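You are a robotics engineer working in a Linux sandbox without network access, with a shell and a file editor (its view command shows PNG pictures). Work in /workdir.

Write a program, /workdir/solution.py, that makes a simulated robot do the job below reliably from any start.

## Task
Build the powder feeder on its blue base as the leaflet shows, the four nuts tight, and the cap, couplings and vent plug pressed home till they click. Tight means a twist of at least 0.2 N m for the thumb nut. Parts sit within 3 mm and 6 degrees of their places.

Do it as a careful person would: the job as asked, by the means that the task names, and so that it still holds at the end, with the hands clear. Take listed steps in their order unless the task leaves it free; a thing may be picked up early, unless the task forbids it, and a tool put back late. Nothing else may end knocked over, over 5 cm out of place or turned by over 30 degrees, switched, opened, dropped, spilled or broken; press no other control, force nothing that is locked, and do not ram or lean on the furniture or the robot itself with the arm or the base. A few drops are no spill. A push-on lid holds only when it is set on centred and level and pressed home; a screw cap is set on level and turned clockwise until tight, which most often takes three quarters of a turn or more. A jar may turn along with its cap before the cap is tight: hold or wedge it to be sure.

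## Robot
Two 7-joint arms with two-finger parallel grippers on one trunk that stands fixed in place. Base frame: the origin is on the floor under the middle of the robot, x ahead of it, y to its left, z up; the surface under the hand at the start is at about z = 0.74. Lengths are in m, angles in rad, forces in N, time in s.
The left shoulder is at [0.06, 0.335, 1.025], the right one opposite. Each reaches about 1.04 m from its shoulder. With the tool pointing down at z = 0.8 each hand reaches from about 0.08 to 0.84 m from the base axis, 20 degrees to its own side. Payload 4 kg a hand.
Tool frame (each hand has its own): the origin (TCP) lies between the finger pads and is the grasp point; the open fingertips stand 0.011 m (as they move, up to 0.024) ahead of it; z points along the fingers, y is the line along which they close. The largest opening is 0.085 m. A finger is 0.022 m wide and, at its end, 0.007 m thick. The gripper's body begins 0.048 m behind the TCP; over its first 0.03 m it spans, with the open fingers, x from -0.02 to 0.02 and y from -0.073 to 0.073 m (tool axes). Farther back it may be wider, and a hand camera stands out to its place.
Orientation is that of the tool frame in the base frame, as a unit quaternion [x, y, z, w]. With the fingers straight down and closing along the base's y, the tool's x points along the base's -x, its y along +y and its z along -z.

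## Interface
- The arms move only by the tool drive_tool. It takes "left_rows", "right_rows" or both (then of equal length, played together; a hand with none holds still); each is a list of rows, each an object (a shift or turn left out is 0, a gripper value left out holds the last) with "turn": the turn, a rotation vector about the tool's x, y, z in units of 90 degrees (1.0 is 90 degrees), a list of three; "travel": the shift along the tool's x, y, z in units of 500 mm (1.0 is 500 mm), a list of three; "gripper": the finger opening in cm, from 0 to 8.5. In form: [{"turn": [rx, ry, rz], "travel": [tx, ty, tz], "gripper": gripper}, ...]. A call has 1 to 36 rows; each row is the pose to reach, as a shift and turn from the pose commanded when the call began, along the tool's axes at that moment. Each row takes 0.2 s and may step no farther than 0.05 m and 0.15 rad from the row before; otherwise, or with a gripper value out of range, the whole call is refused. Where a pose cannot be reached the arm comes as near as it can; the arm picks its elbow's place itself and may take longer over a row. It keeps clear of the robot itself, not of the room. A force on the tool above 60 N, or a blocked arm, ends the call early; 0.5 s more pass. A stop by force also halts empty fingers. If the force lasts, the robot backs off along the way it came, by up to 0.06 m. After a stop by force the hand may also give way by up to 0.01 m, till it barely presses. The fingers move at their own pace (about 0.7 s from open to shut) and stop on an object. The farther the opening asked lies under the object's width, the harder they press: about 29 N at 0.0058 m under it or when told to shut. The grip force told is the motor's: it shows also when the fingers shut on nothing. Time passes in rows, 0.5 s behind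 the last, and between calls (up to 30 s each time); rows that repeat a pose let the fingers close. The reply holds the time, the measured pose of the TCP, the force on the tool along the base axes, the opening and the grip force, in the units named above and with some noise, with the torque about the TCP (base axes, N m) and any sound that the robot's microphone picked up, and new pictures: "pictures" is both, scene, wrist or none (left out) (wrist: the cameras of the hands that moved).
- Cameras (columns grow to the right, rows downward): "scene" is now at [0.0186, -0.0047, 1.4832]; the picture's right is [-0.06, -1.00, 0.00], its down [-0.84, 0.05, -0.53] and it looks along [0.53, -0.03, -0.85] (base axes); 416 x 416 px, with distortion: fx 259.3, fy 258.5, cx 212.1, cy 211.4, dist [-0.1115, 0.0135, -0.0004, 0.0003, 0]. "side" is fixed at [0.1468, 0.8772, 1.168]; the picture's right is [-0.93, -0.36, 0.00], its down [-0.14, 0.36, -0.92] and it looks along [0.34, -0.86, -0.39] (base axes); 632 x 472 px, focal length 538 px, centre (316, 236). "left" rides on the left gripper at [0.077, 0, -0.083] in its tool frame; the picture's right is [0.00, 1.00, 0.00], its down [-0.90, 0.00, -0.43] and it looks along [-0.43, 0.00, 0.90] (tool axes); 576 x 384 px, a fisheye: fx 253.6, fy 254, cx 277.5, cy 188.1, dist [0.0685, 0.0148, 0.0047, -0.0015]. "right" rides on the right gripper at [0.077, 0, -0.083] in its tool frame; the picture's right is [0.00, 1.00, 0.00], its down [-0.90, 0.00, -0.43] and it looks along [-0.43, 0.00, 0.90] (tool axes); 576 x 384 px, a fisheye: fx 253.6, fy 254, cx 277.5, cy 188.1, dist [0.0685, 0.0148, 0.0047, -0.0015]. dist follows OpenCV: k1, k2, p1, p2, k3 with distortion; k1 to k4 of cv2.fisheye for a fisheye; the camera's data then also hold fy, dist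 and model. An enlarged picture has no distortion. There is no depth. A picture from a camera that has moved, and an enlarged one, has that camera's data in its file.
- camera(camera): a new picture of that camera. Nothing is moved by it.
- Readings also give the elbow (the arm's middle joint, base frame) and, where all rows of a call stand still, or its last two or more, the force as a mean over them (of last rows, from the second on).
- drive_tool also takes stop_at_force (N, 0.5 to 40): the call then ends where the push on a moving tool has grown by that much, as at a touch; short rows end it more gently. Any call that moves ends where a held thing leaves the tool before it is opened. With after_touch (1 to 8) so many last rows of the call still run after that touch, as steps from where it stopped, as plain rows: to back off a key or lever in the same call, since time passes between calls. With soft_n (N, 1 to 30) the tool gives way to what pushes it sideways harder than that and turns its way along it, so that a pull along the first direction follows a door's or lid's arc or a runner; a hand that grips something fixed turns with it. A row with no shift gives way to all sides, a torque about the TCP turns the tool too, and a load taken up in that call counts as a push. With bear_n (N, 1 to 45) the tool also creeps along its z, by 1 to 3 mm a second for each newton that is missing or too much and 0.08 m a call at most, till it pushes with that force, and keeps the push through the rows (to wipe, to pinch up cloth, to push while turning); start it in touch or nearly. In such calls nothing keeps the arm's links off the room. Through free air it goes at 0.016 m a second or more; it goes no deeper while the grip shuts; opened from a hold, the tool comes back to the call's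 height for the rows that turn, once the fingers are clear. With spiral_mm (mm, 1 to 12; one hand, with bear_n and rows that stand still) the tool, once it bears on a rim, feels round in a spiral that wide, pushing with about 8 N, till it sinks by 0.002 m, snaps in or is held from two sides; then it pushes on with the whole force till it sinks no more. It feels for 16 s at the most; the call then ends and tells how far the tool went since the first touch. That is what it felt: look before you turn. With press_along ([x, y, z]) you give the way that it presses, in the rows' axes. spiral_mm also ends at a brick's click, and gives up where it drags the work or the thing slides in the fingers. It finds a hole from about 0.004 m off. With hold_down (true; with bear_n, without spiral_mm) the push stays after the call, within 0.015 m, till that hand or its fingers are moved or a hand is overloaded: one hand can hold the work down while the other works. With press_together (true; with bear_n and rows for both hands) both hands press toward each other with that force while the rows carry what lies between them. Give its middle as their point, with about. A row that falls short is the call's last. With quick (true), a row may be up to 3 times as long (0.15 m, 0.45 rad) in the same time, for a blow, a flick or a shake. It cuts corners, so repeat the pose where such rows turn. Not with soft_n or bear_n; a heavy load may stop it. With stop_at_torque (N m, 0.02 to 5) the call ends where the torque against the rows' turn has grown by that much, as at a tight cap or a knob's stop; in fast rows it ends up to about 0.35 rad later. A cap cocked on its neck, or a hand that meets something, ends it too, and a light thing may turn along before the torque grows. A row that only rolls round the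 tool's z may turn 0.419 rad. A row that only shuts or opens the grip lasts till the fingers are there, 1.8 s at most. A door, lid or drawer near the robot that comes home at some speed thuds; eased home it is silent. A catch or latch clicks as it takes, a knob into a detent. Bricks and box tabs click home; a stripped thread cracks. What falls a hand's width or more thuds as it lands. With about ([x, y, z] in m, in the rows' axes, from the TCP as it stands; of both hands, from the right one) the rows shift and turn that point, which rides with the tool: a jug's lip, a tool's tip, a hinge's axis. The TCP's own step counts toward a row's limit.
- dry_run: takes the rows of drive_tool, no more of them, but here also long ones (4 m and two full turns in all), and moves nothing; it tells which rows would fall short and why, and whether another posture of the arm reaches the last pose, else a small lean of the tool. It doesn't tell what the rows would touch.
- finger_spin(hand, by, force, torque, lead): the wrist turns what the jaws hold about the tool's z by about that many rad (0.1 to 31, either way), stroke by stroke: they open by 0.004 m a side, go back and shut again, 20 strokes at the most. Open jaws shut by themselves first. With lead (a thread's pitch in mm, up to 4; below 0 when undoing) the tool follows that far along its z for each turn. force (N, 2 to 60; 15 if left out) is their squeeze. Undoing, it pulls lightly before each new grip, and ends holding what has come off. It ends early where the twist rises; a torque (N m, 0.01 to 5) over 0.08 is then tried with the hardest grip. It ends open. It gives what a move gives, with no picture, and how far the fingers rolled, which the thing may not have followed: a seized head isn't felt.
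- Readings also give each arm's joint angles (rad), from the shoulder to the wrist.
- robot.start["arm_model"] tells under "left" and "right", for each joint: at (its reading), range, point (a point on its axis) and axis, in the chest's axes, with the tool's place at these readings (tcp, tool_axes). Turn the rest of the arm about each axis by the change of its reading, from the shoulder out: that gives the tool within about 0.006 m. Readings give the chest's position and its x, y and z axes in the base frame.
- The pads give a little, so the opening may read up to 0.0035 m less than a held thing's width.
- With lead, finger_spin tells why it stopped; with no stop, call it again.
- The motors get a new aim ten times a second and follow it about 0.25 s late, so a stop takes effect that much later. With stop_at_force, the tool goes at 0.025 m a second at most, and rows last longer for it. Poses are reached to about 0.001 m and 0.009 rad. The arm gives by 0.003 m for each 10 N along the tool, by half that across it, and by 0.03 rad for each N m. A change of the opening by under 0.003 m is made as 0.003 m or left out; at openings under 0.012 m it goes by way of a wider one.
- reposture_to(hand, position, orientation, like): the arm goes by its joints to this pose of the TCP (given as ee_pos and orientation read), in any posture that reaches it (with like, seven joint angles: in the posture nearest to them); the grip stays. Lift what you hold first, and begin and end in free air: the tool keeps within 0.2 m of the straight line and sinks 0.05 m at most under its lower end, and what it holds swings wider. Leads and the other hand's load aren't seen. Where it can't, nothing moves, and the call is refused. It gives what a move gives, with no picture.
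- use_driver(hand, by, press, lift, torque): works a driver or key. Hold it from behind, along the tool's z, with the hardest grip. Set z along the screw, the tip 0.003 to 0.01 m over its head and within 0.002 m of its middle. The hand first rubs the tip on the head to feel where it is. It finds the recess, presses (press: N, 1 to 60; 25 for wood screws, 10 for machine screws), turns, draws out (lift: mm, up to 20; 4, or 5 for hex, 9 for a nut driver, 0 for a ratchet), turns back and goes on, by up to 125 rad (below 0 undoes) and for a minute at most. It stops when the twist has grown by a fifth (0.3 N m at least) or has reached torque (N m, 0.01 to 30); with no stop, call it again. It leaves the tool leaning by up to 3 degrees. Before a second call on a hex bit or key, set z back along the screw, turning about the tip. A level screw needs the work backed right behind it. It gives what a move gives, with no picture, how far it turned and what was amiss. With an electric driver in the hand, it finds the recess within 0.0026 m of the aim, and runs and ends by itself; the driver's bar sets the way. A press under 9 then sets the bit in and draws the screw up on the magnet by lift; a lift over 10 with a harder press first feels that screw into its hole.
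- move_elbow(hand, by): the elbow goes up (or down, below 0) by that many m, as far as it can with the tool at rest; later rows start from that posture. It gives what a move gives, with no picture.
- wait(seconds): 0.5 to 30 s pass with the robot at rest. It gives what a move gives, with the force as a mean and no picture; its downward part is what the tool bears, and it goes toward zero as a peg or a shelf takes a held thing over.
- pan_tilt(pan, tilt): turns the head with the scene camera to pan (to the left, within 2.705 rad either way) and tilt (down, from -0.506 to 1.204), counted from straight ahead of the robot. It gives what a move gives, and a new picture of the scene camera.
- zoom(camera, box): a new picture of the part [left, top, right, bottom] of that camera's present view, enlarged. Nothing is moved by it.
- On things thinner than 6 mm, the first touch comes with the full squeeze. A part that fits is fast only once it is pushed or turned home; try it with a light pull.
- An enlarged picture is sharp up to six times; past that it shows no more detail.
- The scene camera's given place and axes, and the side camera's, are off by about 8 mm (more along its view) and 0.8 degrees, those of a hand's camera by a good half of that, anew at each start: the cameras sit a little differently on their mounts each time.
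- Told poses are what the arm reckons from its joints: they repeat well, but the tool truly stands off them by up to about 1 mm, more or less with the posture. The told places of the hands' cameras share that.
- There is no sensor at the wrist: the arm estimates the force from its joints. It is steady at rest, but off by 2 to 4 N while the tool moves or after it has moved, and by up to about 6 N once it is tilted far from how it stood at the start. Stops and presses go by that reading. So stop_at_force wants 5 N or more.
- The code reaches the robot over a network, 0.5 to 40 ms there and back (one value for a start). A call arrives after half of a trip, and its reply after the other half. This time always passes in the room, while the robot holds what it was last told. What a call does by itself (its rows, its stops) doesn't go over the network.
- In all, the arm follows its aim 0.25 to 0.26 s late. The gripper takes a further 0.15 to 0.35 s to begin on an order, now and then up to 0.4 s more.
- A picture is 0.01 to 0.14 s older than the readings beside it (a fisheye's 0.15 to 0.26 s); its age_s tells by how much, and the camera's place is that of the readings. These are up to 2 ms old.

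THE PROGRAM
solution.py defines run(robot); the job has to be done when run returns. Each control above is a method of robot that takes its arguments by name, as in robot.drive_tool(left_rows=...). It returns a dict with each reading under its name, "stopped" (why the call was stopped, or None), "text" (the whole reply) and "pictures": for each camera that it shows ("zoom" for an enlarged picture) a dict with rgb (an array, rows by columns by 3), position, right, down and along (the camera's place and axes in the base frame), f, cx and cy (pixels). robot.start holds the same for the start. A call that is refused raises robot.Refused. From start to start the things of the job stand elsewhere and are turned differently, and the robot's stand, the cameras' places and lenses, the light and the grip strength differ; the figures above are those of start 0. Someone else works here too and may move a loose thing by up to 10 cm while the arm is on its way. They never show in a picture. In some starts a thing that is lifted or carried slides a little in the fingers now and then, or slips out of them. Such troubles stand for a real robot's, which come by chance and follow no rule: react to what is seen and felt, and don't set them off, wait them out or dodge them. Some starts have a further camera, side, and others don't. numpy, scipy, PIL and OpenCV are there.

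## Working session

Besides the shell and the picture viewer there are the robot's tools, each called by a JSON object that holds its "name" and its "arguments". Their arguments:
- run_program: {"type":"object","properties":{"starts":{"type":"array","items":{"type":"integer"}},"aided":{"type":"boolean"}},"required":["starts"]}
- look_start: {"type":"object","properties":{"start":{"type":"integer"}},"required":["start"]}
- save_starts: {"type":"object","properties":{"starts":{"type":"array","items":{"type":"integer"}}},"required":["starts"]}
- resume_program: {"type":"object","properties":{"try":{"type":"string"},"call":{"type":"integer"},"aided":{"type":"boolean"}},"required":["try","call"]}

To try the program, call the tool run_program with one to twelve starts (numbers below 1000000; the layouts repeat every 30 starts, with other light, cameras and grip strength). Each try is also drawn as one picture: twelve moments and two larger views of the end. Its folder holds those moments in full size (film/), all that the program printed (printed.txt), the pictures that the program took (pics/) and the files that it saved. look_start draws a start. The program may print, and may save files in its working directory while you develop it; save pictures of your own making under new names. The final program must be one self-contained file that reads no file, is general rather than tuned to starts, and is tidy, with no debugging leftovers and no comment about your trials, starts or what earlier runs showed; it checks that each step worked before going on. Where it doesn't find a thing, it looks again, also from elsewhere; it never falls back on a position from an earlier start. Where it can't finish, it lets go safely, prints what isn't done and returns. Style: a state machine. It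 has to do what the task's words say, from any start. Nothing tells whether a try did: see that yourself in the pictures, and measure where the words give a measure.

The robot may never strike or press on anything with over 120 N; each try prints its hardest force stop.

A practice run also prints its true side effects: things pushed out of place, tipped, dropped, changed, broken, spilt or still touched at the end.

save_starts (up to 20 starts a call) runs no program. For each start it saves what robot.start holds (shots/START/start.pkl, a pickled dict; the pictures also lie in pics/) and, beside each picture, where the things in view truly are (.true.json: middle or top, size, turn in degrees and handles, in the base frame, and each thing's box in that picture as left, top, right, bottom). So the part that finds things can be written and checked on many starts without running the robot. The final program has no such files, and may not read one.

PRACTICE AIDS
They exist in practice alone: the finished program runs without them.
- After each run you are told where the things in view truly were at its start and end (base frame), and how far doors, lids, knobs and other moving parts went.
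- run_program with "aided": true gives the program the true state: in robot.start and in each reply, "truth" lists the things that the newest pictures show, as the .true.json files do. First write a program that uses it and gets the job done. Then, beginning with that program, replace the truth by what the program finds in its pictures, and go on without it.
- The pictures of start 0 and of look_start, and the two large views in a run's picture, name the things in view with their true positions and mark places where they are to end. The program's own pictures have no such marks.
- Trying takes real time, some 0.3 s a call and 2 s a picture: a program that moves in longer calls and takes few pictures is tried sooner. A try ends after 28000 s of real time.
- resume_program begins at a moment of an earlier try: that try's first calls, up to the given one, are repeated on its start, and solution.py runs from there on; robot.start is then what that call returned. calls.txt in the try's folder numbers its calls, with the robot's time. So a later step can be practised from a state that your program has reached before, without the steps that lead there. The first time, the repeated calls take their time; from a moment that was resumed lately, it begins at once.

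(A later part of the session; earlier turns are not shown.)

{"name": "run_program", "arguments": {"starts": [135,136,137,138,139,140,141,142,143,144,145,146]}}

```text
start 135: the program ran to its end; ended at 2137 s after 974 calls; force stops 0; side effects: none; picture: runs/030_start135/film.png
truly, at the start (base frame, m): feeder drive base middle [0.497, -0.001, 0.793], turned -95.0 degrees; glide ring middle [0.461, 0.401, 0.745], turned 86.0 degrees; metering disc middle [0.299, 0.47, 0.749], turned -30.0 degrees; chamber ring middle [0.528, 0.237, 0.766], turned 179.0 degrees; chamber cover middle [0.339, 0.227, 0.756], turned 0.0 degrees; white spreader shoe middle [0.329, -0.104, 0.767], turned -85.0 degrees; black suction shoe middle [0.403, -0.322, 0.767], turned 158.0 degrees; hopper funnel middle [0.653, -0.268, 0.768], turned 32.0 degrees; stirrer cone middle [0.671, 0.073, 0.776], turned 67.0 degrees; sight tube middle [0.43, 0.496, 0.768], turned 116.0 degrees; powder sieve middle [0.326, -0.291, 0.75], turned 91.0 degrees; hopper lid middle [0.716, 0.003, 0.75], turned -65.0 degrees; red hub cap middle [0.322, -0.182, 0.747], turned -53.0 degrees; thumb nut middle [0.326, 0.051, 0.747], turned 114.0 degrees; thumb nut middle [0.384, 0.055, 0.747], turned -102.0 degrees; thumb nut middle [0.275, -0.398, 0.747], turned 173.0 degrees
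truly, at the end (base frame, m): feeder drive base middle [0.497, -0.001, 0.793], turned -95.0 degrees; glide ring middle [0.499, 0.017, 0.78], turned 97.0 degrees; metering disc middle [0.499, 0.017, 0.794], turned -5.0 degrees; chamber ring middle [0.499, 0.016, 0.796], turned 145.0 degrees; chamber cover middle [0.499, 0.017, 0.838], turned -95.0 degrees; white spreader shoe middle [0.498, 0.053, 0.819], turned -96.0 degrees; black suction shoe middle [0.492, -0.019, 0.819], turned -96.0 degrees; hopper funnel middle [0.529, 0.013, 0.863], turned 56.0 degrees; stirrer cone middle [0.529, 0.013, 0.878], turned 47.0 degrees; sight tube middle [0.53, 0.013, 0.909], turned 65.0 degrees; powder sieve middle [0.53, 0.013, 0.937], turned 130.0 degrees; hopper lid middle [0.53, 0.013, 0.949], turned -85.0 degrees; red hub cap middle [0.498, 0.017, 0.812], turned -14.0 degrees; thumb nut middle [0.547, -0.042, 0.839], turned 117.0 degrees; thumb nut middle [0.449, 0.075, 0.839], turned 131.0 degrees; thumb nut middle [0.557, 0.066, 0.839], turned 113.0 degrees
Setback in pick: the nut is not seen where it was
Setback in inspect: the nut is not where it was
The feeder is built.

start 136: the program ran to its end; ended at 1896 s after 922 calls; force stops 0; side effects: none; picture: runs/030_start136/film.png
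truly, at the start (base frame, m): feeder drive base middle [0.46, 0.055, 0.793], turned 116.0 degrees; glide ring middle [0.507, 0.496, 0.745], turned -114.0 degrees; metering disc middle [0.399, 0.544, 0.749], turned -43.0 degrees; chamber ring middle [0.634, 0.356, 0.766], turned 31.0 degrees; chamber cover middle [0.402, 0.316, 0.756], turned -97.0 degrees; white spreader shoe middle [0.523, -0.32, 0.767], turned -168.0 degrees; black suction shoe middle [0.793, -0.209, 0.767], turned 77.0 degrees; hopper funnel middle [0.681, -0.086, 0.768], turned -5.0 degrees; stirrer cone middle [0.615, 0.093, 0.776], turned 81.0 degrees; sight tube middle [0.58, 0.498, 0.768], turned 176.0 degrees; powder sieve middle [0.584, -0.357, 0.75], turned -91.0 degrees; hopper lid middle [0.424, -0.324, 0.75], turned -145.0 degrees; red hub cap middle [0.697, -0.326, 0.747], turned -109.0 degrees; thumb nut middle [0.375, -0.109, 0.747], turned 132.0 degrees; thumb nut middle [0.432, -0.227, 0.747], turned -2.0 degrees; thumb nut middle [0.436, -0.143, 0.747], turned -64.0 degrees
truly, at the end (base frame, m): feeder drive base middle [0.46, 0.055, 0.793], turned 116.0 degrees; glide ring middle [0.468, 0.039, 0.78], turned -178.0 degrees; metering disc middle [0.468, 0.039, 0.794], turned -155.0 degrees; chamber ring middle [0.468, 0.039, 0.796], turned -18.0 degrees; chamber cover middle [0.468, 0.039, 0.838], turned 116.0 degrees; white spreader shoe middle [0.488, 0.009, 0.819], turned 116.0 degrees; black suction shoe middle [0.456, 0.072, 0.819], turned 117.0 degrees; hopper funnel middle [0.442, 0.026, 0.863], turned 21.0 degrees; stirrer cone middle [0.442, 0.026, 0.878], turned 92.0 degrees; sight tube middle [0.442, 0.026, 0.909], turned 127.0 degrees; powder sieve middle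 [0.441, 0.025, 0.937], turned -50.0 degrees; hopper lid middle [0.442, 0.026, 0.949], turned -105.0 degrees; red hub cap middle [0.468, 0.039, 0.812], turned -66.0 degrees; thumb nut middle [0.54, 0.014, 0.839], turned 142.0 degrees; thumb nut middle [0.493, 0.111, 0.839], turned -19.0 degrees; thumb nut middle [0.396, 0.064, 0.839], turned 179.0 degrees
The feeder is built.

start 137: the program ran to its end; ended at 1986 s after 986 calls; force stops 0; side effects: none; picture: runs/030_start137/film.png
truly, at the start (base frame, m): feeder drive base middle [0.659, 0.064, 0.793], turned -19.0 degrees; glide ring middle [0.463, 0.42, 0.745], turned -180.0 degrees; metering disc middle [0.429, 0.535, 0.749], turned 120.0 degrees; chamber ring middle [0.623, 0.319, 0.766], turned -85.0 degrees; chamber cover middle [0.412, 0.231, 0.756], turned -179.0 degrees; white spreader shoe middle [0.427, 0.054, 0.767], turned 66.0 degrees; black suction shoe middle [0.45, -0.35, 0.767], turned 59.0 degrees; hopper funnel middle [0.526, -0.179, 0.768], turned -163.0 degrees; stirrer cone middle [0.45, -0.107, 0.776], turned -97.0 degrees; sight tube middle [0.559, 0.582, 0.768], turned 172.0 degrees; powder sieve middle [0.672, -0.342, 0.75], turned 62.0 degrees; hopper lid middle [0.359, -0.192, 0.75], turned 170.0 degrees; red hub cap middle [0.797, -0.205, 0.747], turned 62.0 degrees; thumb nut middle [0.338, -0.316, 0.747], turned 29.0 degrees; thumb nut middle [0.728, -0.099, 0.747], turned 31.0 degrees; thumb nut middle [0.502, 0.005, 0.747], turned 90.0 degrees
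truly, at the end (base frame, m): feeder drive base middle [0.658, 0.064, 0.793], turned -19.0 degrees; glide ring middle [0.642, 0.07, 0.78], turned 87.0 degrees; metering disc middle [0.642, 0.07, 0.794], turned -19.0 degrees; chamber ring middle [0.641, 0.07, 0.796], turned -104.0 degrees; chamber cover middle [0.641, 0.07, 0.838], turned -19.0 degrees; white spreader shoe middle [0.606, 0.077, 0.819], turned 162.0 degrees; black suction shoe middle [0.673, 0.054, 0.819], turned 161.0 degrees; hopper funnel middle [0.651, 0.098, 0.863], turned -138.0 degrees; stirrer cone middle [0.651, 0.098, 0.878], turned -72.0 degrees; sight tube middle [0.651, 0.098, 0.909], turned 124.0 degrees; powder sieve middle [0.651, 0.098, 0.937], turned 28.0 degrees; hopper lid middle [0.651, 0.098, 0.949], turned -104.0 degrees; red hub cap middle [0.641, 0.07, 0.812], turned 86.0 degrees; thumb nut middle [0.71, 0.103, 0.839], turned 15.0 degrees; thumb nut middle [0.608, 0.138, 0.839], turned -88.0 degrees; thumb nut middle [0.573, 0.036, 0.839], turned 48.0 degrees
The feeder is built.

start 138: the program ran to its end; ended at 2331 s after 1163 calls; force stops 0; side effects: none; picture: runs/030_start138/film.png
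truly, at the start (base frame, m): feeder drive base middle [0.602, -0.047, 0.793], turned -81.0 degrees; glide ring middle [0.698, 0.343, 0.745], turned -33.0 degrees; metering disc middle [0.439, 0.375, 0.749], turned -109.0 degrees; chamber ring middle [0.669, 0.133, 0.766], turned 82.0 degrees; chamber cover middle [0.467, 0.203, 0.756], turned -86.0 degrees; white spreader shoe middle [0.762, -0.123, 0.767], turned 84.0 degrees; black suction shoe middle [0.784, -0.176, 0.767], turned 78.0 degrees; hopper funnel middle [0.438, 0.062, 0.768], turned -10.0 degrees; stirrer cone middle [0.42, -0.02, 0.776], turned 153.0 degrees; sight tube middle [0.696, 0.269, 0.768], turned -173.0 degrees; powder sieve middle [0.804, -0.288, 0.75], turned 25.0 degrees; hopper lid middle [0.435, -0.243, 0.75], turned -116.0 degrees; red hub cap middle [0.376, -0.029, 0.747], turned -99.0 degrees; thumb nut middle [0.517, -0.199, 0.747], turned -90.0 degrees; thumb nut middle [0.508, -0.394, 0.747], turned 44.0 degrees; thumb nut middle [0.431, -0.167, 0.747], turned -149.0 degrees
truly, at the end (base frame, m): feeder drive base middle [0.602, -0.047, 0.793], turned -81.0 degrees; glide ring middle [0.6, -0.029, 0.78], turned -40.0 degrees; metering disc middle [0.6, -0.03, 0.794], turned 99.0 degrees; chamber ring middle [0.6, -0.029, 0.796], turned 61.0 degrees; chamber cover middle [0.6, -0.03, 0.838], turned -81.0 degrees; white spreader shoe middle [0.59, 0.005, 0.819], turned 100.0 degrees; black suction shoe middle [0.601, -0.066, 0.819], turned 99.0 degrees; hopper funnel middle [0.63, -0.025, 0.863], turned -32.0 degrees; stirrer cone middle [0.63, -0.025, 0.878], turned 36.0 degrees; sight tube middle [0.63, -0.026, 0.909], turned -179.0 degrees; powder sieve middle [0.63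, -0.025, 0.937], turned 64.0 degrees; hopper lid middle [0.63, -0.025, 0.949], turned -80.0 degrees; red hub cap middle [0.6, -0.03, 0.812], turned -105.0 degrees; thumb nut middle [0.661, -0.075, 0.839], turned 168.0 degrees; thumb nut middle [0.645, 0.032, 0.839], turned -16.0 degrees; thumb nut middle [0.538, 0.016, 0.839], turned -156.0 degrees
Setback in align: the disc slipped out of the fingers
Setback in align: the nut slipped out of the fingers
Setback in pick: the nut is not seen where it was
Setback in inspect: the nut is not where it was
Setback in pick: the stirrer slipped out of the fingers
The feeder is built.

start 139: the program ran to its end; ended at 1971 s after 976 calls; force stops 0; side effects: none; picture: runs/030_start139/film.png
truly, at the start (base frame, m): feeder drive base middle [0.366, 0.022, 0.793], turned 93.0 degrees; glide ring middle [0.627, 0.427, 0.745], turned -136.0 degrees; metering disc middle [0.414, 0.39, 0.749], turned 86.0 degrees; chamber ring middle [0.612, 0.22, 0.766], turned -20.0 degrees; chamber cover middle [0.412, 0.23, 0.756], turned -77.0 degrees; white spreader shoe middle [0.624, -0.113, 0.767], turned 114.0 degrees; black suction shoe middle [0.451, -0.333, 0.767], turned 47.0 degrees; hopper funnel middle [0.495, 0.071, 0.768], turned 83.0 degrees; stirrer cone middle [0.653, 0.004, 0.776], turned 108.0 degrees; sight tube middle [0.487, 0.502, 0.768], turned 127.0 degrees; powder sieve middle [0.361, -0.19, 0.75], turned 71.0 degrees; hopper lid middle [0.362, -0.414, 0.75], turned 26.0 degrees; red hub cap middle [0.441, -0.151, 0.747], turned -112.0 degrees; thumb nut middle [0.562, 0.043, 0.747], turned 88.0 degrees; thumb nut middle [0.296, -0.119, 0.747], turned -21.0 degrees; thumb nut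 middle [0.695, -0.244, 0.747], turned -151.0 degrees
truly, at the end (base frame, m): feeder drive base middle [0.366, 0.022, 0.793], turned 93.0 degrees; glide ring middle [0.367, 0.005, 0.78], turned 152.0 degrees; metering disc middle [0.367, 0.005, 0.794], turned 2.0 degrees; chamber ring middle [0.367, 0.004, 0.796], turned -77.0 degrees; chamber cover middle [0.367, 0.005, 0.838], turned 92.0 degrees; white spreader shoe middle [0.373, -0.031, 0.819], turned 91.0 degrees; black suction shoe middle [0.37, 0.04, 0.819], turned 93.0 degrees; hopper funnel middle [0.337, 0.004, 0.863], turned 101.0 degrees; stirrer cone middle [0.337, 0.004, 0.878], turned 155.0 degrees; sight tube middle [0.337, 0.003, 0.909], turned 70.0 degrees; powder sieve middle [0.337, 0.004, 0.937], turned 88.0 degrees; hopper lid middle [0.337, 0.004, 0.949], turned 74.0 degrees; red hub cap middle [0.367, 0.004, 0.812], turned -127.0 degrees; thumb nut middle [0.419, 0.061, 0.839], turned 124.0 degrees; thumb nut middle [0.316, -0.052, 0.839], turned -46.0 degrees; thumb nut middle [0.311, 0.056, 0.839], turned -159.0 degrees
Setback in pick: the cover is not seen where it was
Setback in inspect: the cover is not where it was
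The feeder is built.

start 140: the program ran to its end; ended at 2203 s after 1094 calls; force stops 0; side effects: none; picture: runs/030_start140/film.png
truly, at the start (base frame, m): feeder drive base middle [0.464, 0.129, 0.793], turned -83.0 degrees; glide ring middle [0.531, 0.47, 0.745], turned -39.0 degrees; metering disc middle [0.536, 0.637, 0.749], turned -172.0 degrees; chamber ring middle [0.587, 0.316, 0.766], turned -94.0 degrees; chamber cover middle [0.383, 0.415, 0.756], turned -164.0 degrees; white spreader shoe middle [0.628, 0.041, 0.767], turned 27.0 degrees; black suction shoe middle [0.295, 0.057, 0.767], turned 4.0 degrees; hopper funnel middle [0.723, -0.064, 0.768], turned -48.0 degrees; stirrer cone middle [0.593, 0.159, 0.776], turned -99.0 degrees; sight tube middle [0.427, 0.587, 0.768], turned 51.0 degrees; powder sieve middle [0.348, -0.3, 0.75], turned 156.0 degrees; hopper lid middle [0.419, -0.188, 0.75], turned 6.0 degrees; red hub cap middle [0.627, 0.111, 0.747], turned 173.0 degrees; thumb nut middle [0.409, -0.03, 0.747], turned -18.0 degrees; thumb nut middle [0.356, -0.013, 0.747], turned -119.0 degrees; thumb nut middle [0.429, -0.119, 0.747], turned -140.0 degrees
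truly, at the end (base frame, m): feeder drive base middle [0.464, 0.129, 0.793], turned -83.0 degrees; glide ring middle [0.462, 0.146, 0.78], turned -122.0 degrees; metering disc middle [0.462, 0.146, 0.794], turned 97.0 degrees; chamber ring middle [0.462, 0.146, 0.796], turned -145.0 degrees; chamber cover middle [0.462, 0.146, 0.838], turned -83.0 degrees; white spreader shoe middle [0.453, 0.182, 0.819], turned 95.0 degrees; black suction shoe middle [0.462, 0.11, 0.819], turned -84.0 degrees; hopper funnel middle [0.492, 0.15, 0.863], turned -25.0 degrees; stirrer cone middle [0.492, 0.15, 0.878], turned -106.0 degrees; sight tube middle [0.492, 0.15, 0.909], turned 3.0 degrees; powder sieve middle [0.492, 0.15, 0.937], turned -153.0 degrees; hopper lid middle [0.492, 0.149, 0.949], turned 29.0 degrees; red hub cap middle [0.462, 0.146, 0.812], turned -172.0 degrees; thumb nut middle [0.402, 0.193, 0.839], turned -13.0 degrees; thumb nut middle [0.523, 0.1, 0.839], turned -148.0 degrees; thumb nut middle [0.509, 0.207, 0.839], turned -79.0 degrees
Setback in align: the nut slipped out of the fingers
Setback in inspect: the nut is not where it was
The feeder is built.

start 141: the program ran to its end; ended at 2240 s after 1018 calls; force stops 0; side effects: none; picture: runs/030_start141/film.png
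truly, at the start (base frame, m): feeder drive base middle [0.635, -0.01, 0.793], turned -93.0 degrees; glide ring middle [0.726, 0.445, 0.745], turned -63.0 degrees; metering disc middle [0.493, 0.346, 0.749], turned -173.0 degrees; chamber ring middle [0.75, 0.179, 0.766], turned 3.0 degrees; chamber cover middle [0.509, 0.183, 0.756], turned -76.0 degrees; white spreader shoe middle [0.601, -0.168, 0.767], turned 10.0 degrees; black suction shoe middle [0.765, -0.025, 0.767], turned -168.0 degrees; hopper funnel middle [0.7, -0.422, 0.761], turned -157.0 degrees; stirrer cone middle [0.589, -0.317, 0.776], turned 26.0 degrees; sight tube middle [0.696, 0.302, 0.768], turned -145.0 degrees; powder sieve middle [0.921, -0.363, 0.75], turned -56.0 degrees; hopper lid middle [0.619, -0.485, 0.75], turned 179.0 degrees; red hub cap middle [0.505, -0.124, 0.747], turned -127.0 degrees; thumb nut middle [0.51, -0.19, 0.747], turned 104.0 degrees; thumb nut middle [0.527, -0.34, 0.747], turned -58.0 degrees; thumb nut middle [0.449, -0.262, 0.747], turned 75.0 degrees
truly, at the end (base frame, m): feeder drive base middle [0.635, -0.01, 0.793], turned -93.0 degrees; glide ring middle [0.636, 0.008, 0.78], turned -81.0 degrees; metering disc middle [0.636, 0.008, 0.794], turned -93.0 degrees; chamber ring middle [0.636, 0.007, 0.796], turned -45.0 degrees; chamber cover middle [0.636, 0.008, 0.838], turned -93.0 degrees; white spreader shoe middle [0.633, 0.045, 0.819], turned -93.0 degrees; black suction shoe middle [0.631, -0.028, 0.819], turned -92.0 degrees; hopper funnel middle [0.666, 0.007, 0.863], turned 43.0 degrees; stirrer cone middle [0.666, 0.007, 0.878], turned -22.0 degrees; sight tube middle [0.666, 0.007, 0.909], turned -148.0 degrees; powder sieve middle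 [0.666, 0.006, 0.937], turned 16.0 degrees; hopper lid middle [0.667, 0.007, 0.949], turned 146.0 degrees; red hub cap middle [0.636, 0.008, 0.812], turned -100.0 degrees; thumb nut middle [0.687, -0.048, 0.839], turned 50.0 degrees; thumb nut middle [0.58, -0.043, 0.839], turned -56.0 degrees; thumb nut middle [0.692, 0.06, 0.839], turned 46.0 degrees
Setback in insert: the vent plug slipped out of the fingers
Setback in pick: the vent plug is not seen where it was
The feeder is built.

start 142: the program ran to its end; ended at 2176 s after 1052 calls; force stops 0; side effects: none; picture: runs/030_start142/film.png
truly, at the start (base frame, m): feeder drive base middle [0.632, 0.131, 0.793], turned -89.0 degrees; glide ring middle [0.504, 0.256, 0.745], turned 78.0 degrees; metering disc middle [0.568, 0.547, 0.749], turned -78.0 degrees; chamber ring middle [0.652, 0.348, 0.766], turned 11.0 degrees; chamber cover middle [0.497, 0.384, 0.756], turned -90.0 degrees; white spreader shoe middle [0.774, -0.056, 0.767], turned 170.0 degrees; black suction shoe middle [0.774, -0.232, 0.767], turned 44.0 degrees; hopper funnel middle [0.464, -0.06, 0.768], turned 165.0 degrees; stirrer cone middle [0.449, -0.125, 0.776], turned -100.0 degrees; sight tube middle [0.706, 0.473, 0.768], turned 173.0 degrees; powder sieve middle [0.587, -0.138, 0.75], turned 128.0 degrees; hopper lid middle [0.688, -0.32, 0.75], turned 87.0 degrees; red hub cap middle [0.838, -0.029, 0.747], turned -162.0 degrees; thumb nut middle [0.568, -0.351, 0.747], turned 101.0 degrees; thumb nut middle [0.419, -0.214, 0.747], turned 41.0 degrees; thumb nut middle [0.613, 0.007, 0.747], turned 14.0 degrees
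truly, at the end (base frame, m): feeder drive base middle [0.632, 0.131, 0.793], turned -89.0 degrees; glide ring middle [0.632, 0.149, 0.78], turned 93.0 degrees; metering disc middle [0.632, 0.149, 0.794], turned -91.0 degrees; chamber ring middle [0.632, 0.149, 0.796], turned 11.0 degrees; chamber cover middle [0.631, 0.149, 0.838], turned -89.0 degrees; white spreader shoe middle [0.627, 0.186, 0.819], turned 91.0 degrees; black suction shoe middle [0.628, 0.113, 0.819], turned 91.0 degrees; hopper funnel middle [0.662, 0.15, 0.863], turned -163.0 degrees; stirrer cone middle [0.662, 0.15, 0.878], turned -69.0 degrees; sight tube middle [0.662, 0.15, 0.909], turned 143.0 degrees; powder sieve middle [0.662, 0.15, 0.937], turned 144.0 degrees; hopper lid middle [0.662, 0.15, 0.949], turned 58.0 degrees; red hub cap middle [0.632, 0.149, 0.812], turned -101.0 degrees; thumb nut middle [0.685, 0.204, 0.839], turned 133.0 degrees; thumb nut middle [0.686, 0.096, 0.839], turned 4.0 degrees; thumb nut middle [0.577, 0.202, 0.839], turned 29.0 degrees
The feeder is built.

start 143: the program ran to its end; ended at 1973 s after 966 calls; force stops 0; side effects: none; picture: runs/030_start143/film.png
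truly, at the start (base frame, m): feeder drive base middle [0.536, 0.035, 0.793], turned -101.0 degrees; glide ring middle [0.587, 0.524, 0.745], turned -49.0 degrees; metering disc middle [0.365, 0.471, 0.749], turned 120.0 degrees; chamber ring middle [0.548, 0.314, 0.766], turned 171.0 degrees; chamber cover middle [0.36, 0.254, 0.756], turned 35.0 degrees; white spreader shoe middle [0.309, -0.381, 0.767], turned -88.0 degrees; black suction shoe middle [0.487, -0.366, 0.767], turned 152.0 degrees; hopper funnel middle [0.693, -0.199, 0.768], turned -36.0 degrees; stirrer cone middle [0.366, -0.154, 0.776], turned -87.0 degrees; sight tube middle [0.561, 0.438, 0.768], turned 54.0 degrees; powder sieve middle [0.691, -0.374, 0.75], turned -69.0 degrees; hopper lid middle [0.399, -0.336, 0.75], turned 147.0 degrees; red hub cap middle [0.56, 0.198, 0.747], turned -77.0 degrees; thumb nut middle [0.458, -0.24, 0.747], turned -3.0 degrees; thumb nut middle [0.317, -0.184, 0.747], turned -50.0 degrees; thumb nut middle [0.33, -0.002, 0.747], turned -32.0 degrees
truly, at the end (base frame, m): feeder drive base middle [0.536, 0.035, 0.793], turned -101.0 degrees; glide ring middle [0.539, 0.052, 0.78], turned -105.0 degrees; metering disc middle [0.539, 0.052, 0.794], turned 79.0 degrees; chamber ring middle [0.539, 0.052, 0.796], turned 174.0 degrees; chamber cover middle [0.54, 0.052, 0.838], turned -101.0 degrees; white spreader shoe middle [0.543, 0.088, 0.819], turned 78.0 degrees; black suction shoe middle [0.53, 0.018, 0.819], turned 78.0 degrees; hopper funnel middle [0.569, 0.046, 0.863], turned -2.0 degrees; stirrer cone middle [0.569, 0.046, 0.878], turned -53.0 degrees; sight tube middle [0.569, 0.046, 0.909], turned 13.0 degrees; powder sieve middle [0.57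, 0.046, 0.937], turned -20.0 degrees; hopper lid middle [0.57, 0.046, 0.949], turned -89.0 degrees; red hub cap middle [0.54, 0.052, 0.812], turned -88.0 degrees; thumb nut middle [0.603, 0.095, 0.839], turned 3.0 degrees; thumb nut middle [0.582, -0.011, 0.839], turned -53.0 degrees; thumb nut middle [0.476, 0.01, 0.839], turned -41.0 degrees
The feeder is built.

start 144: the program ran to its end; ended at 2126 s after 1030 calls; force stops 0; side effects: none; picture: runs/030_start144/film.png
truly, at the start (base frame, m): feeder drive base middle [0.633, -0.047, 0.793], turned -93.0 degrees; glide ring middle [0.771, 0.38, 0.745], turned 15.0 degrees; metering disc middle [0.504, 0.387, 0.749], turned -147.0 degrees; chamber ring middle [0.699, 0.181, 0.766], turned -3.0 degrees; chamber cover middle [0.519, 0.16, 0.756], turned -44.0 degrees; white spreader shoe middle [0.607, -0.348, 0.767], turned 171.0 degrees; black suction shoe middle [0.849, -0.164, 0.767], turned -71.0 degrees; hopper funnel middle [0.474, -0.26, 0.768], turned 53.0 degrees; stirrer cone middle [0.498, -0.09, 0.776], turned 161.0 degrees; sight tube middle [0.732, 0.299, 0.768], turned -81.0 degrees; powder sieve middle [0.78, -0.009, 0.75], turned -90.0 degrees; hopper lid middle [0.635, -0.537, 0.75], turned -151.0 degrees; red hub cap middle [0.598, -0.4, 0.747], turned 60.0 degrees; thumb nut middle [0.492, -0.185, 0.747], turned 159.0 degrees; thumb nut middle [0.495, -0.35, 0.747], turned -65.0 degrees; thumb nut middle [0.546, -0.18, 0.747], turned -73.0 degrees
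truly, at the end (base frame, m): feeder drive base middle [0.633, -0.047, 0.793], turned -93.0 degrees; glide ring middle [0.635, -0.029, 0.78], turned -18.0 degrees; metering disc middle [0.634, -0.029, 0.794], turned -97.0 degrees; chamber ring middle [0.634, -0.029, 0.796], turned 24.0 degrees; chamber cover middle [0.634, -0.029, 0.838], turned -94.0 degrees; white spreader shoe middle [0.633, 0.006, 0.819], turned 88.0 degrees; black suction shoe middle [0.628, -0.065, 0.819], turned -94.0 degrees; hopper funnel middle [0.665, -0.031, 0.863], turned 94.0 degrees; stirrer cone middle [0.665, -0.031, 0.878], turned -157.0 degrees; sight tube middle [0.664, -0.032, 0.909], turned -100.0 degrees; powder sieve middle [0.664, -0.032, 0.937], turned -154.0 degrees; hopper lid middle [0.664, -0.032, 0.949], turned -154.0 degrees; red hub cap middle [0.634, -0.029, 0.812], turned 42.0 degrees; thumb nut middle [0.577, -0.08, 0.839], turned 159.0 degrees; thumb nut middle [0.691, 0.021, 0.839], turned -95.0 degrees; thumb nut middle [0.583, 0.028, 0.839], turned -80.0 degrees
The feeder is built.

start 145: the program ran to its end; ended at 2249 s after 1122 calls; force stops 0; side effects: none; picture: runs/030_start145/film.png
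truly, at the start (base frame, m): feeder drive base middle [0.535, 0.132, 0.793], turned -90.0 degrees; glide ring middle [0.527, 0.524, 0.745], turned -95.0 degrees; metering disc middle [0.379, 0.546, 0.749], turned -175.0 degrees; chamber ring middle [0.633, 0.344, 0.766], turned 91.0 degrees; chamber cover middle [0.459, 0.34, 0.756], turned -110.0 degrees; white spreader shoe middle [0.367, -0.088, 0.767], turned -23.0 degrees; black suction shoe middle [0.739, -0.063, 0.767], turned -95.0 degrees; hopper funnel middle [0.668, 0.036, 0.768], turned 26.0 degrees; stirrer cone middle [0.383, -0.152, 0.776], turned -27.0 degrees; sight tube middle [0.667, 0.218, 0.768], turned -55.0 degrees; powder sieve middle [0.41, 0.198, 0.75], turned 89.0 degrees; hopper lid middle [0.463, -0.091, 0.75], turned 101.0 degrees; red hub cap middle [0.352, -0.255, 0.747], turned 140.0 degrees; thumb nut middle [0.337, 0.308, 0.747], turned -23.0 degrees; thumb nut middle [0.399, -0.322, 0.747], turned -72.0 degrees; thumb nut middle [0.498, -0.168, 0.747], turned 104.0 degrees
truly, at the end (base frame, m): feeder drive base middle [0.535, 0.132, 0.793], turned -90.0 degrees; glide ring middle [0.535, 0.15, 0.78], turned -114.0 degrees; metering disc middle [0.535, 0.15, 0.794], turned 180.0 degrees; chamber ring middle [0.535, 0.15, 0.796], turned 91.0 degrees; chamber cover middle [0.535, 0.15, 0.838], turned -90.0 degrees; white spreader shoe middle [0.531, 0.186, 0.819], turned 89.0 degrees; black suction shoe middle [0.531, 0.114, 0.819], turned -89.0 degrees; hopper funnel middle [0.565, 0.149, 0.863], turned 24.0 degrees; stirrer cone middle [0.565, 0.149, 0.878], turned 26.0 degrees; sight tube middle [0.565, 0.149, 0.909], turned -70.0 degrees; powder sieve middle [0.566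, 0.149, 0.937], turned 105.0 degrees; hopper lid middle [0.566, 0.15, 0.949], turned -98.0 degrees; red hub cap middle [0.535, 0.15, 0.812], turned -40.0 degrees; thumb nut middle [0.481, 0.096, 0.839], turned -66.0 degrees; thumb nut middle [0.589, 0.204, 0.839], turned -163.0 degrees; thumb nut middle [0.481, 0.204, 0.839], turned 117.0 degrees
Setback in pick: the stirrer slipped out of the fingers
Setback in align: the stirrer slipped out of the fingers
Setback in pick: the stirrer slipped out of the fingers
Setback in align: the lid slipped out of the fingers
The feeder is built.

start 146: the program ran to its end; ended at 1950 s after 952 calls; force stops 0; side effects: none; picture: runs/030_start146/film.png
truly, at the start (base frame, m): feeder drive base middle [0.664, 0.123, 0.793], turned -2.0 degrees; glide ring middle [0.449, 0.092, 0.745], turned 38.0 degrees; metering disc middle [0.422, 0.468, 0.749], turned 57.0 degrees; chamber ring middle [0.563, 0.305, 0.766], turned -145.0 degrees; chamber cover middle [0.364, 0.284, 0.756], turned 96.0 degrees; white spreader shoe middle [0.326, -0.196, 0.767], turned -21.0 degrees; black suction shoe middle [0.67, -0.084, 0.767], turned -58.0 degrees; hopper funnel middle [0.542, -0.347, 0.768], turned -17.0 degrees; stirrer cone middle [0.482, 0.021, 0.776], turned -60.0 degrees; sight tube middle [0.628, 0.523, 0.768], turned 23.0 degrees; powder sieve middle [0.453, -0.187, 0.75], turned -17.0 degrees; hopper lid middle [0.319, -0.014, 0.75], turned -50.0 degrees; red hub cap middle [0.526, 0.119, 0.747], turned -24.0 degrees; thumb nut middle [0.301, -0.292, 0.747], turned -161.0 degrees; thumb nut middle [0.363, -0.264, 0.747], turned -151.0 degrees; thumb nut middle [0.35, 0.065, 0.747], turned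 -57.0 degrees
truly, at the end (base frame, m): feeder drive base middle [0.664, 0.123, 0.793], turned -2.0 degrees; glide ring middle [0.647, 0.123, 0.78], turned 6.0 degrees; metering disc middle [0.646, 0.123, 0.794], turned -2.0 degrees; chamber ring middle [0.647, 0.123, 0.796], turned -131.0 degrees; chamber cover middle [0.647, 0.123, 0.838], turned -2.0 degrees; white spreader shoe middle [0.611, 0.12, 0.819], turned -1.0 degrees; black suction shoe middle [0.683, 0.118, 0.819], turned -1.0 degrees; hopper funnel middle [0.648, 0.154, 0.863], turned -63.0 degrees; stirrer cone middle [0.648, 0.154, 0.878], turned -46.0 degrees; sight tube middle [0.648, 0.154, 0.909], turned -9.0 degrees; powder sieve middle [0.648, 0.153, 0.937], turned -18.0 degrees; hopper lid middle [0.648, 0.154, 0.949], turned -82.0 degrees; red hub cap middle [0.646, 0.123, 0.812], turned -27.0 degrees; thumb nut middle [0.593, 0.179, 0.839], turned -142.0 degrees; thumb nut middle [0.701, 0.176, 0.839], turned -156.0 degrees; thumb nut middle [0.699, 0.068, 0.839], turned -42.0 degrees
The feeder is built.
```

```bash
cd /workdir; ls runs/030_start135 runs/030_start135/film; head -c 1500 runs/030_start135/calls.txt; echo; grep -ci "click\|snap" runs/030_start135/calls.txt; python -c "
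from PIL import Image; import glob
for f in sorted(glob.glob('runs/030_start135/film/*'))+['runs/030_start135/film.png']:
    if f.endswith('png') or f.endswith('jpg'): print(f, Image.open(f).size)"
```

```text
runs/030_start135:
calls.txt
film
film.png
pics
printed.txt
solution.py

runs/030_start135/film:
00_0s.png
01_40s.png
02_74s.png
03_157s.png
04_218s.png
05_310s.png
06_528s.png
07_932s.png
08_1245s.png
09_1651s.png
10_1927s.png
11_2137s.png
1 8.4 s reposture_to
2 16.6 s reposture_to
3 18.1 s drive_tool
4 18.9 s drive_tool
5 22.5 s reposture_to
6 23.2 s drive_tool
7 24.3 s wait
8 24.3 s zoom
9 24.4 s zoom
10 24.4 s zoom
11 24.4 s zoom
12 25.8 s drive_tool
13 26.8 s wait
14 26.9 s zoom
15 28.2 s drive_tool
16 29.3 s wait
17 29.3 s zoom
18 30.9 s drive_tool
19 31.9 s wait
20 31.9 s zoom
21 34.6 s drive_tool
22 35.3 s drive_tool
23 39.7 s reposture_to
24 40.4 s drive_tool
25 41.5 s wait
26 41.5 s zoom
27 41.5 s zoom
28 41.6 s zoom
29 41.7 s zoom
30 43.6 s drive_tool
31 44.7 s wait
32 44.7 s zoom
33 44.8 s zoom
34 44.8 s zoom
35 44.9 s zoom
36 47.5 s drive_tool
37 48.5 s wait
38 48.5 s zoom
39 48.6 s zoom
40 48.6 s zoom
41 48.7 s zoom
42 50.9 s drive_tool
43 52.4 s drive_tool
44 53.2 s drive_tool
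45 56.2 s reposture_to
46 56.9 s drive_tool
47 58.0 s wait
48 58.0 s zoom
49 58.0 s zoom
50 58.1 s zoom
51 58.1 s zoom
52 59.3 s drive_tool
53 60.3 s wait
54 60.4 s zoom
55 61.5 s drive_tool
56 62.5 s wait
57 62.6 s zoom
58 64.1 s drive_tool
59 65.2 s wait
60 65.2 s zoom
61 68.6 s drive_tool
62 70.1 s drive_tool
63 74.1 s reposture_to
64 74.8 s drive_tool
65 75.8 s wait
66 75.9 s zoom
67 75.9 s zoom
68 76.0 s zoom
69 76.0 s zoom
70 77.4 s drive_tool
71 78.4 s wait
72 78.5 s zoom
73 79.8 s drive_tool
74 80.8 s wait
75 80.9 s zoom
76 82.2 s drive_tool
77 83.3 s wait
78 83.3 s zoom
79 85.6 s drive_tool
80 86.7 s wait
81 86.7 s zoom
82 86.8 s zoom
83 86.8 s zoom
84 86.9 s zoom
85 89.5 s drive_tool
86 90.5 s wait
87 90.6 s zoom
8
0
runs/030_start135/film/00_0s.png (640, 400)
runs/030_start135/film/01_40s.png (640, 400)
runs/030_start135/film/02_74s.png (640, 400)
runs/030_start135/film/03_157s.png (640, 400)
runs/030_start135/film/04_218s.png (640, 400)
runs/030_start135/film/05_310s.png (640, 400)
runs/030_start135/film/06_528s.png (640, 400)
runs/030_start135/film/07_932s.png (640, 400)
runs/030_start135/film/08_1245s.png (640, 400)
runs/030_start135/film/09_1651s.png (640, 400)
runs/030_start135/film/10_1927s.png (640, 400)
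runs/030_start135/film/11_2137s.png (640, 400)
runs/030_start135/film.png (1280, 1000)
```

View /workdir/runs/030_start141/film.png

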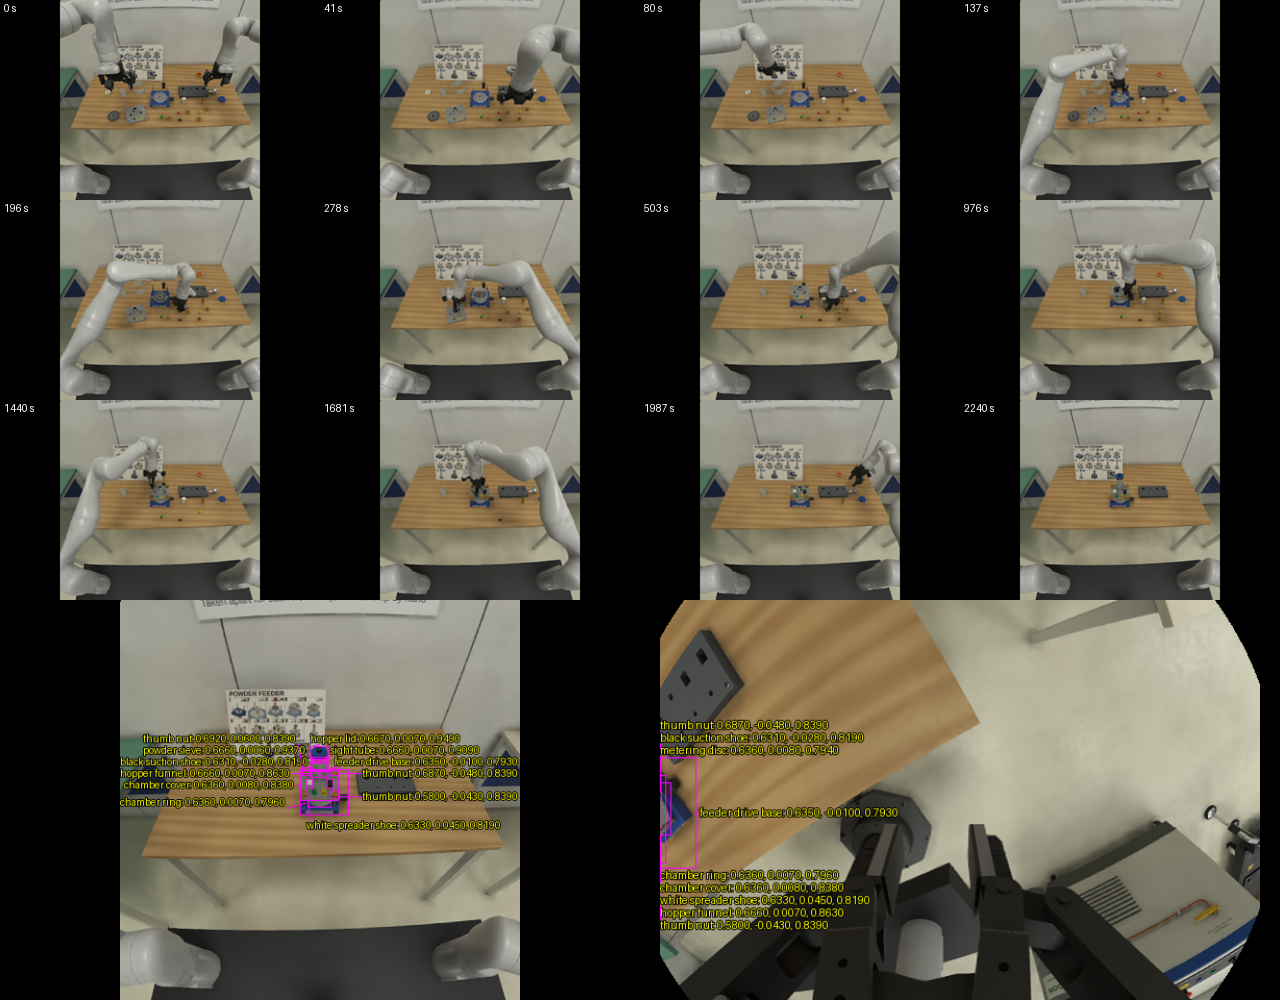

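```bash
cd /workdir && ls runs/030_start135/pics | tail -12; python - <<'E'
from PIL import Image, ImageDraw
import glob
T=300
M=Image.new('RGB',(T*6,T*4))
for i,s in enumerate(range(135,147)):
    fs=sorted(glob.glob(f'runs/030_start{s}/pics/*.png')+glob.glob(f'runs/030_start{s}/pics/*.jpg'),key=lambda f:int(f.split('/')[-1].split('_')[0]))
    for k,f in enumerate((fs[-3],fs[-1])):
        im=Image.open(f).convert('RGB').resize((T,T),Image.LANCZOS)
        ImageDraw.Draw(im).text((4,4),f'{s} {f.split("/")[-1]}',fill=(255,255,0))
        M.paste(im,((i%3*2+k)*T,i//3*T))
M.save('/tmp/end030.png')
E
```

```text
976_zoom.json
976_zoom.png
977_zoom.json
977_zoom.png
985_zoom.json
985_zoom.png
988_zoom.json
988_zoom.png
991_zoom.json
991_zoom.png
996_zoom.json
996_zoom.png
```

View /tmp/end030.png

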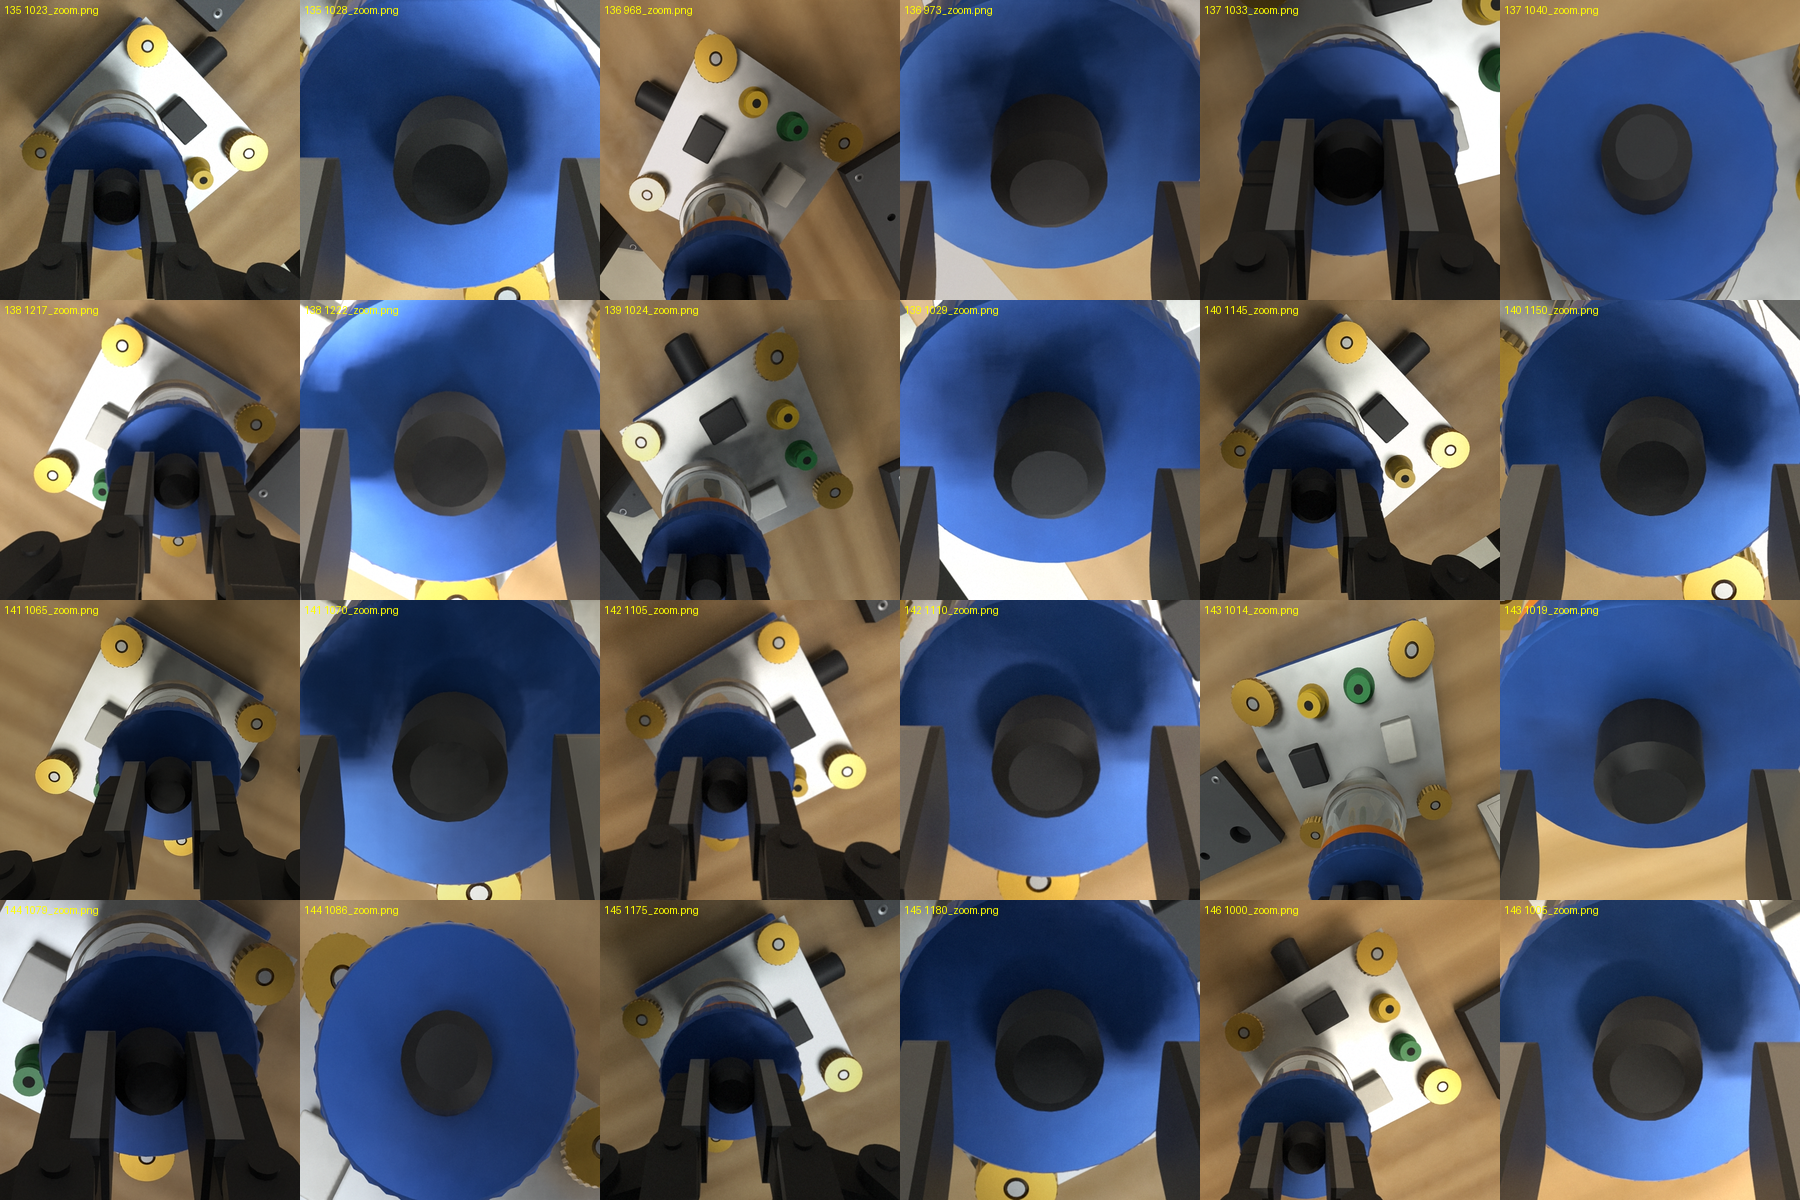

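```bash
cd /workdir && python - <<'E'
from PIL import Image, ImageDraw
import glob, json, numpy as np, cv2
T=300
M=Image.new('RGB',(T*6,T*4))
for i,s in enumerate(range(135,147)):
    fs=sorted(glob.glob(f'runs/030_start{s}/pics/*_zoom.png'),key=lambda f:int(f.split('/')[-1].split('_')[0]))
    best=None
    for f in fs[len(fs)*6//10:]:
        im=cv2.imread(f); im=cv2.resize(im,(150,150)); h=cv2.cvtColor(im,cv2.COLOR_BGR2HSV)
        g=((h[...,0]>50)&(h[...,0]<90)&(h[...,1]>110)&(h[...,2]>40))
        n,lab,st,_=cv2.connectedComponentsWithStats((((h[...,0]>17)&(h[...,0]<30)&(h[...,1]>130)&(h[...,2]>90))).astype(np.uint8))
        nb=int(((st[1:,4]>60)&(st[1:,4]<700)).sum())
        if 60<g.sum()<400 and nb>=5: best=f
    if best:
        im=Image.open(best).convert('RGB').resize((T,T),Image.LANCZOS)
        ImageDraw.Draw(im).text((4,4),f'{s} {best.split("/")[-1]} of {fs[-1].split("/")[-1]}',fill=(255,0,0))
        M.paste(im,(i%3*2*T,i//3*T))
    f=sorted(glob.glob(f'runs/030_start{s}/film/11_*.png'))[0]
    im=Image.open(f).convert('RGB').crop((140,20,500,380)).resize((T,T),Image.LANCZOS)
    ImageDraw.Draw(im).text((4,4),f'{s} end',fill=(255,0,0))
    M.paste(im,((i%3*2+1)*T,i//3*T))
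M.save('/tmp/end030b.png')
E
cmp solution.py runs/030_start146/solution.py && echo "solution.py is the file that was run"; grep -n "#" solution.py | grep -v -- "-----" | head -40
```

```text
solution.py is the file that was run
19:# Geometry
108:# Solids and their edges
298:# The feeder, its parts and the hand
429:# How the parts rest and how they are held
520:# Pictures and model fitting
526:# Each paint's tint against that of the table, and how far it may stray.
853:# Finding things on the table
1258:# What is known of the table
1435:# Arms
1499:    # What the arm can do
1568:    # Motion
1635:    # Sight
1689:# Planning
1840:    # Room
1900:    # Hops
1979:    # Ways through the air
2069:# The job
2095:# The first nut is only run down, since alone it would lever the cover up; further rounds tighten all four.
2096:# The vent plug is stood up while the feeder is still low, since that brings the forearm down near it.
2125:# What a fit raises when its pictures show nothing of the thing; such a fit counts as a setback.
2183:    # States
2510:    # Planning
2562:    # Moving
2634:    # Measuring
```

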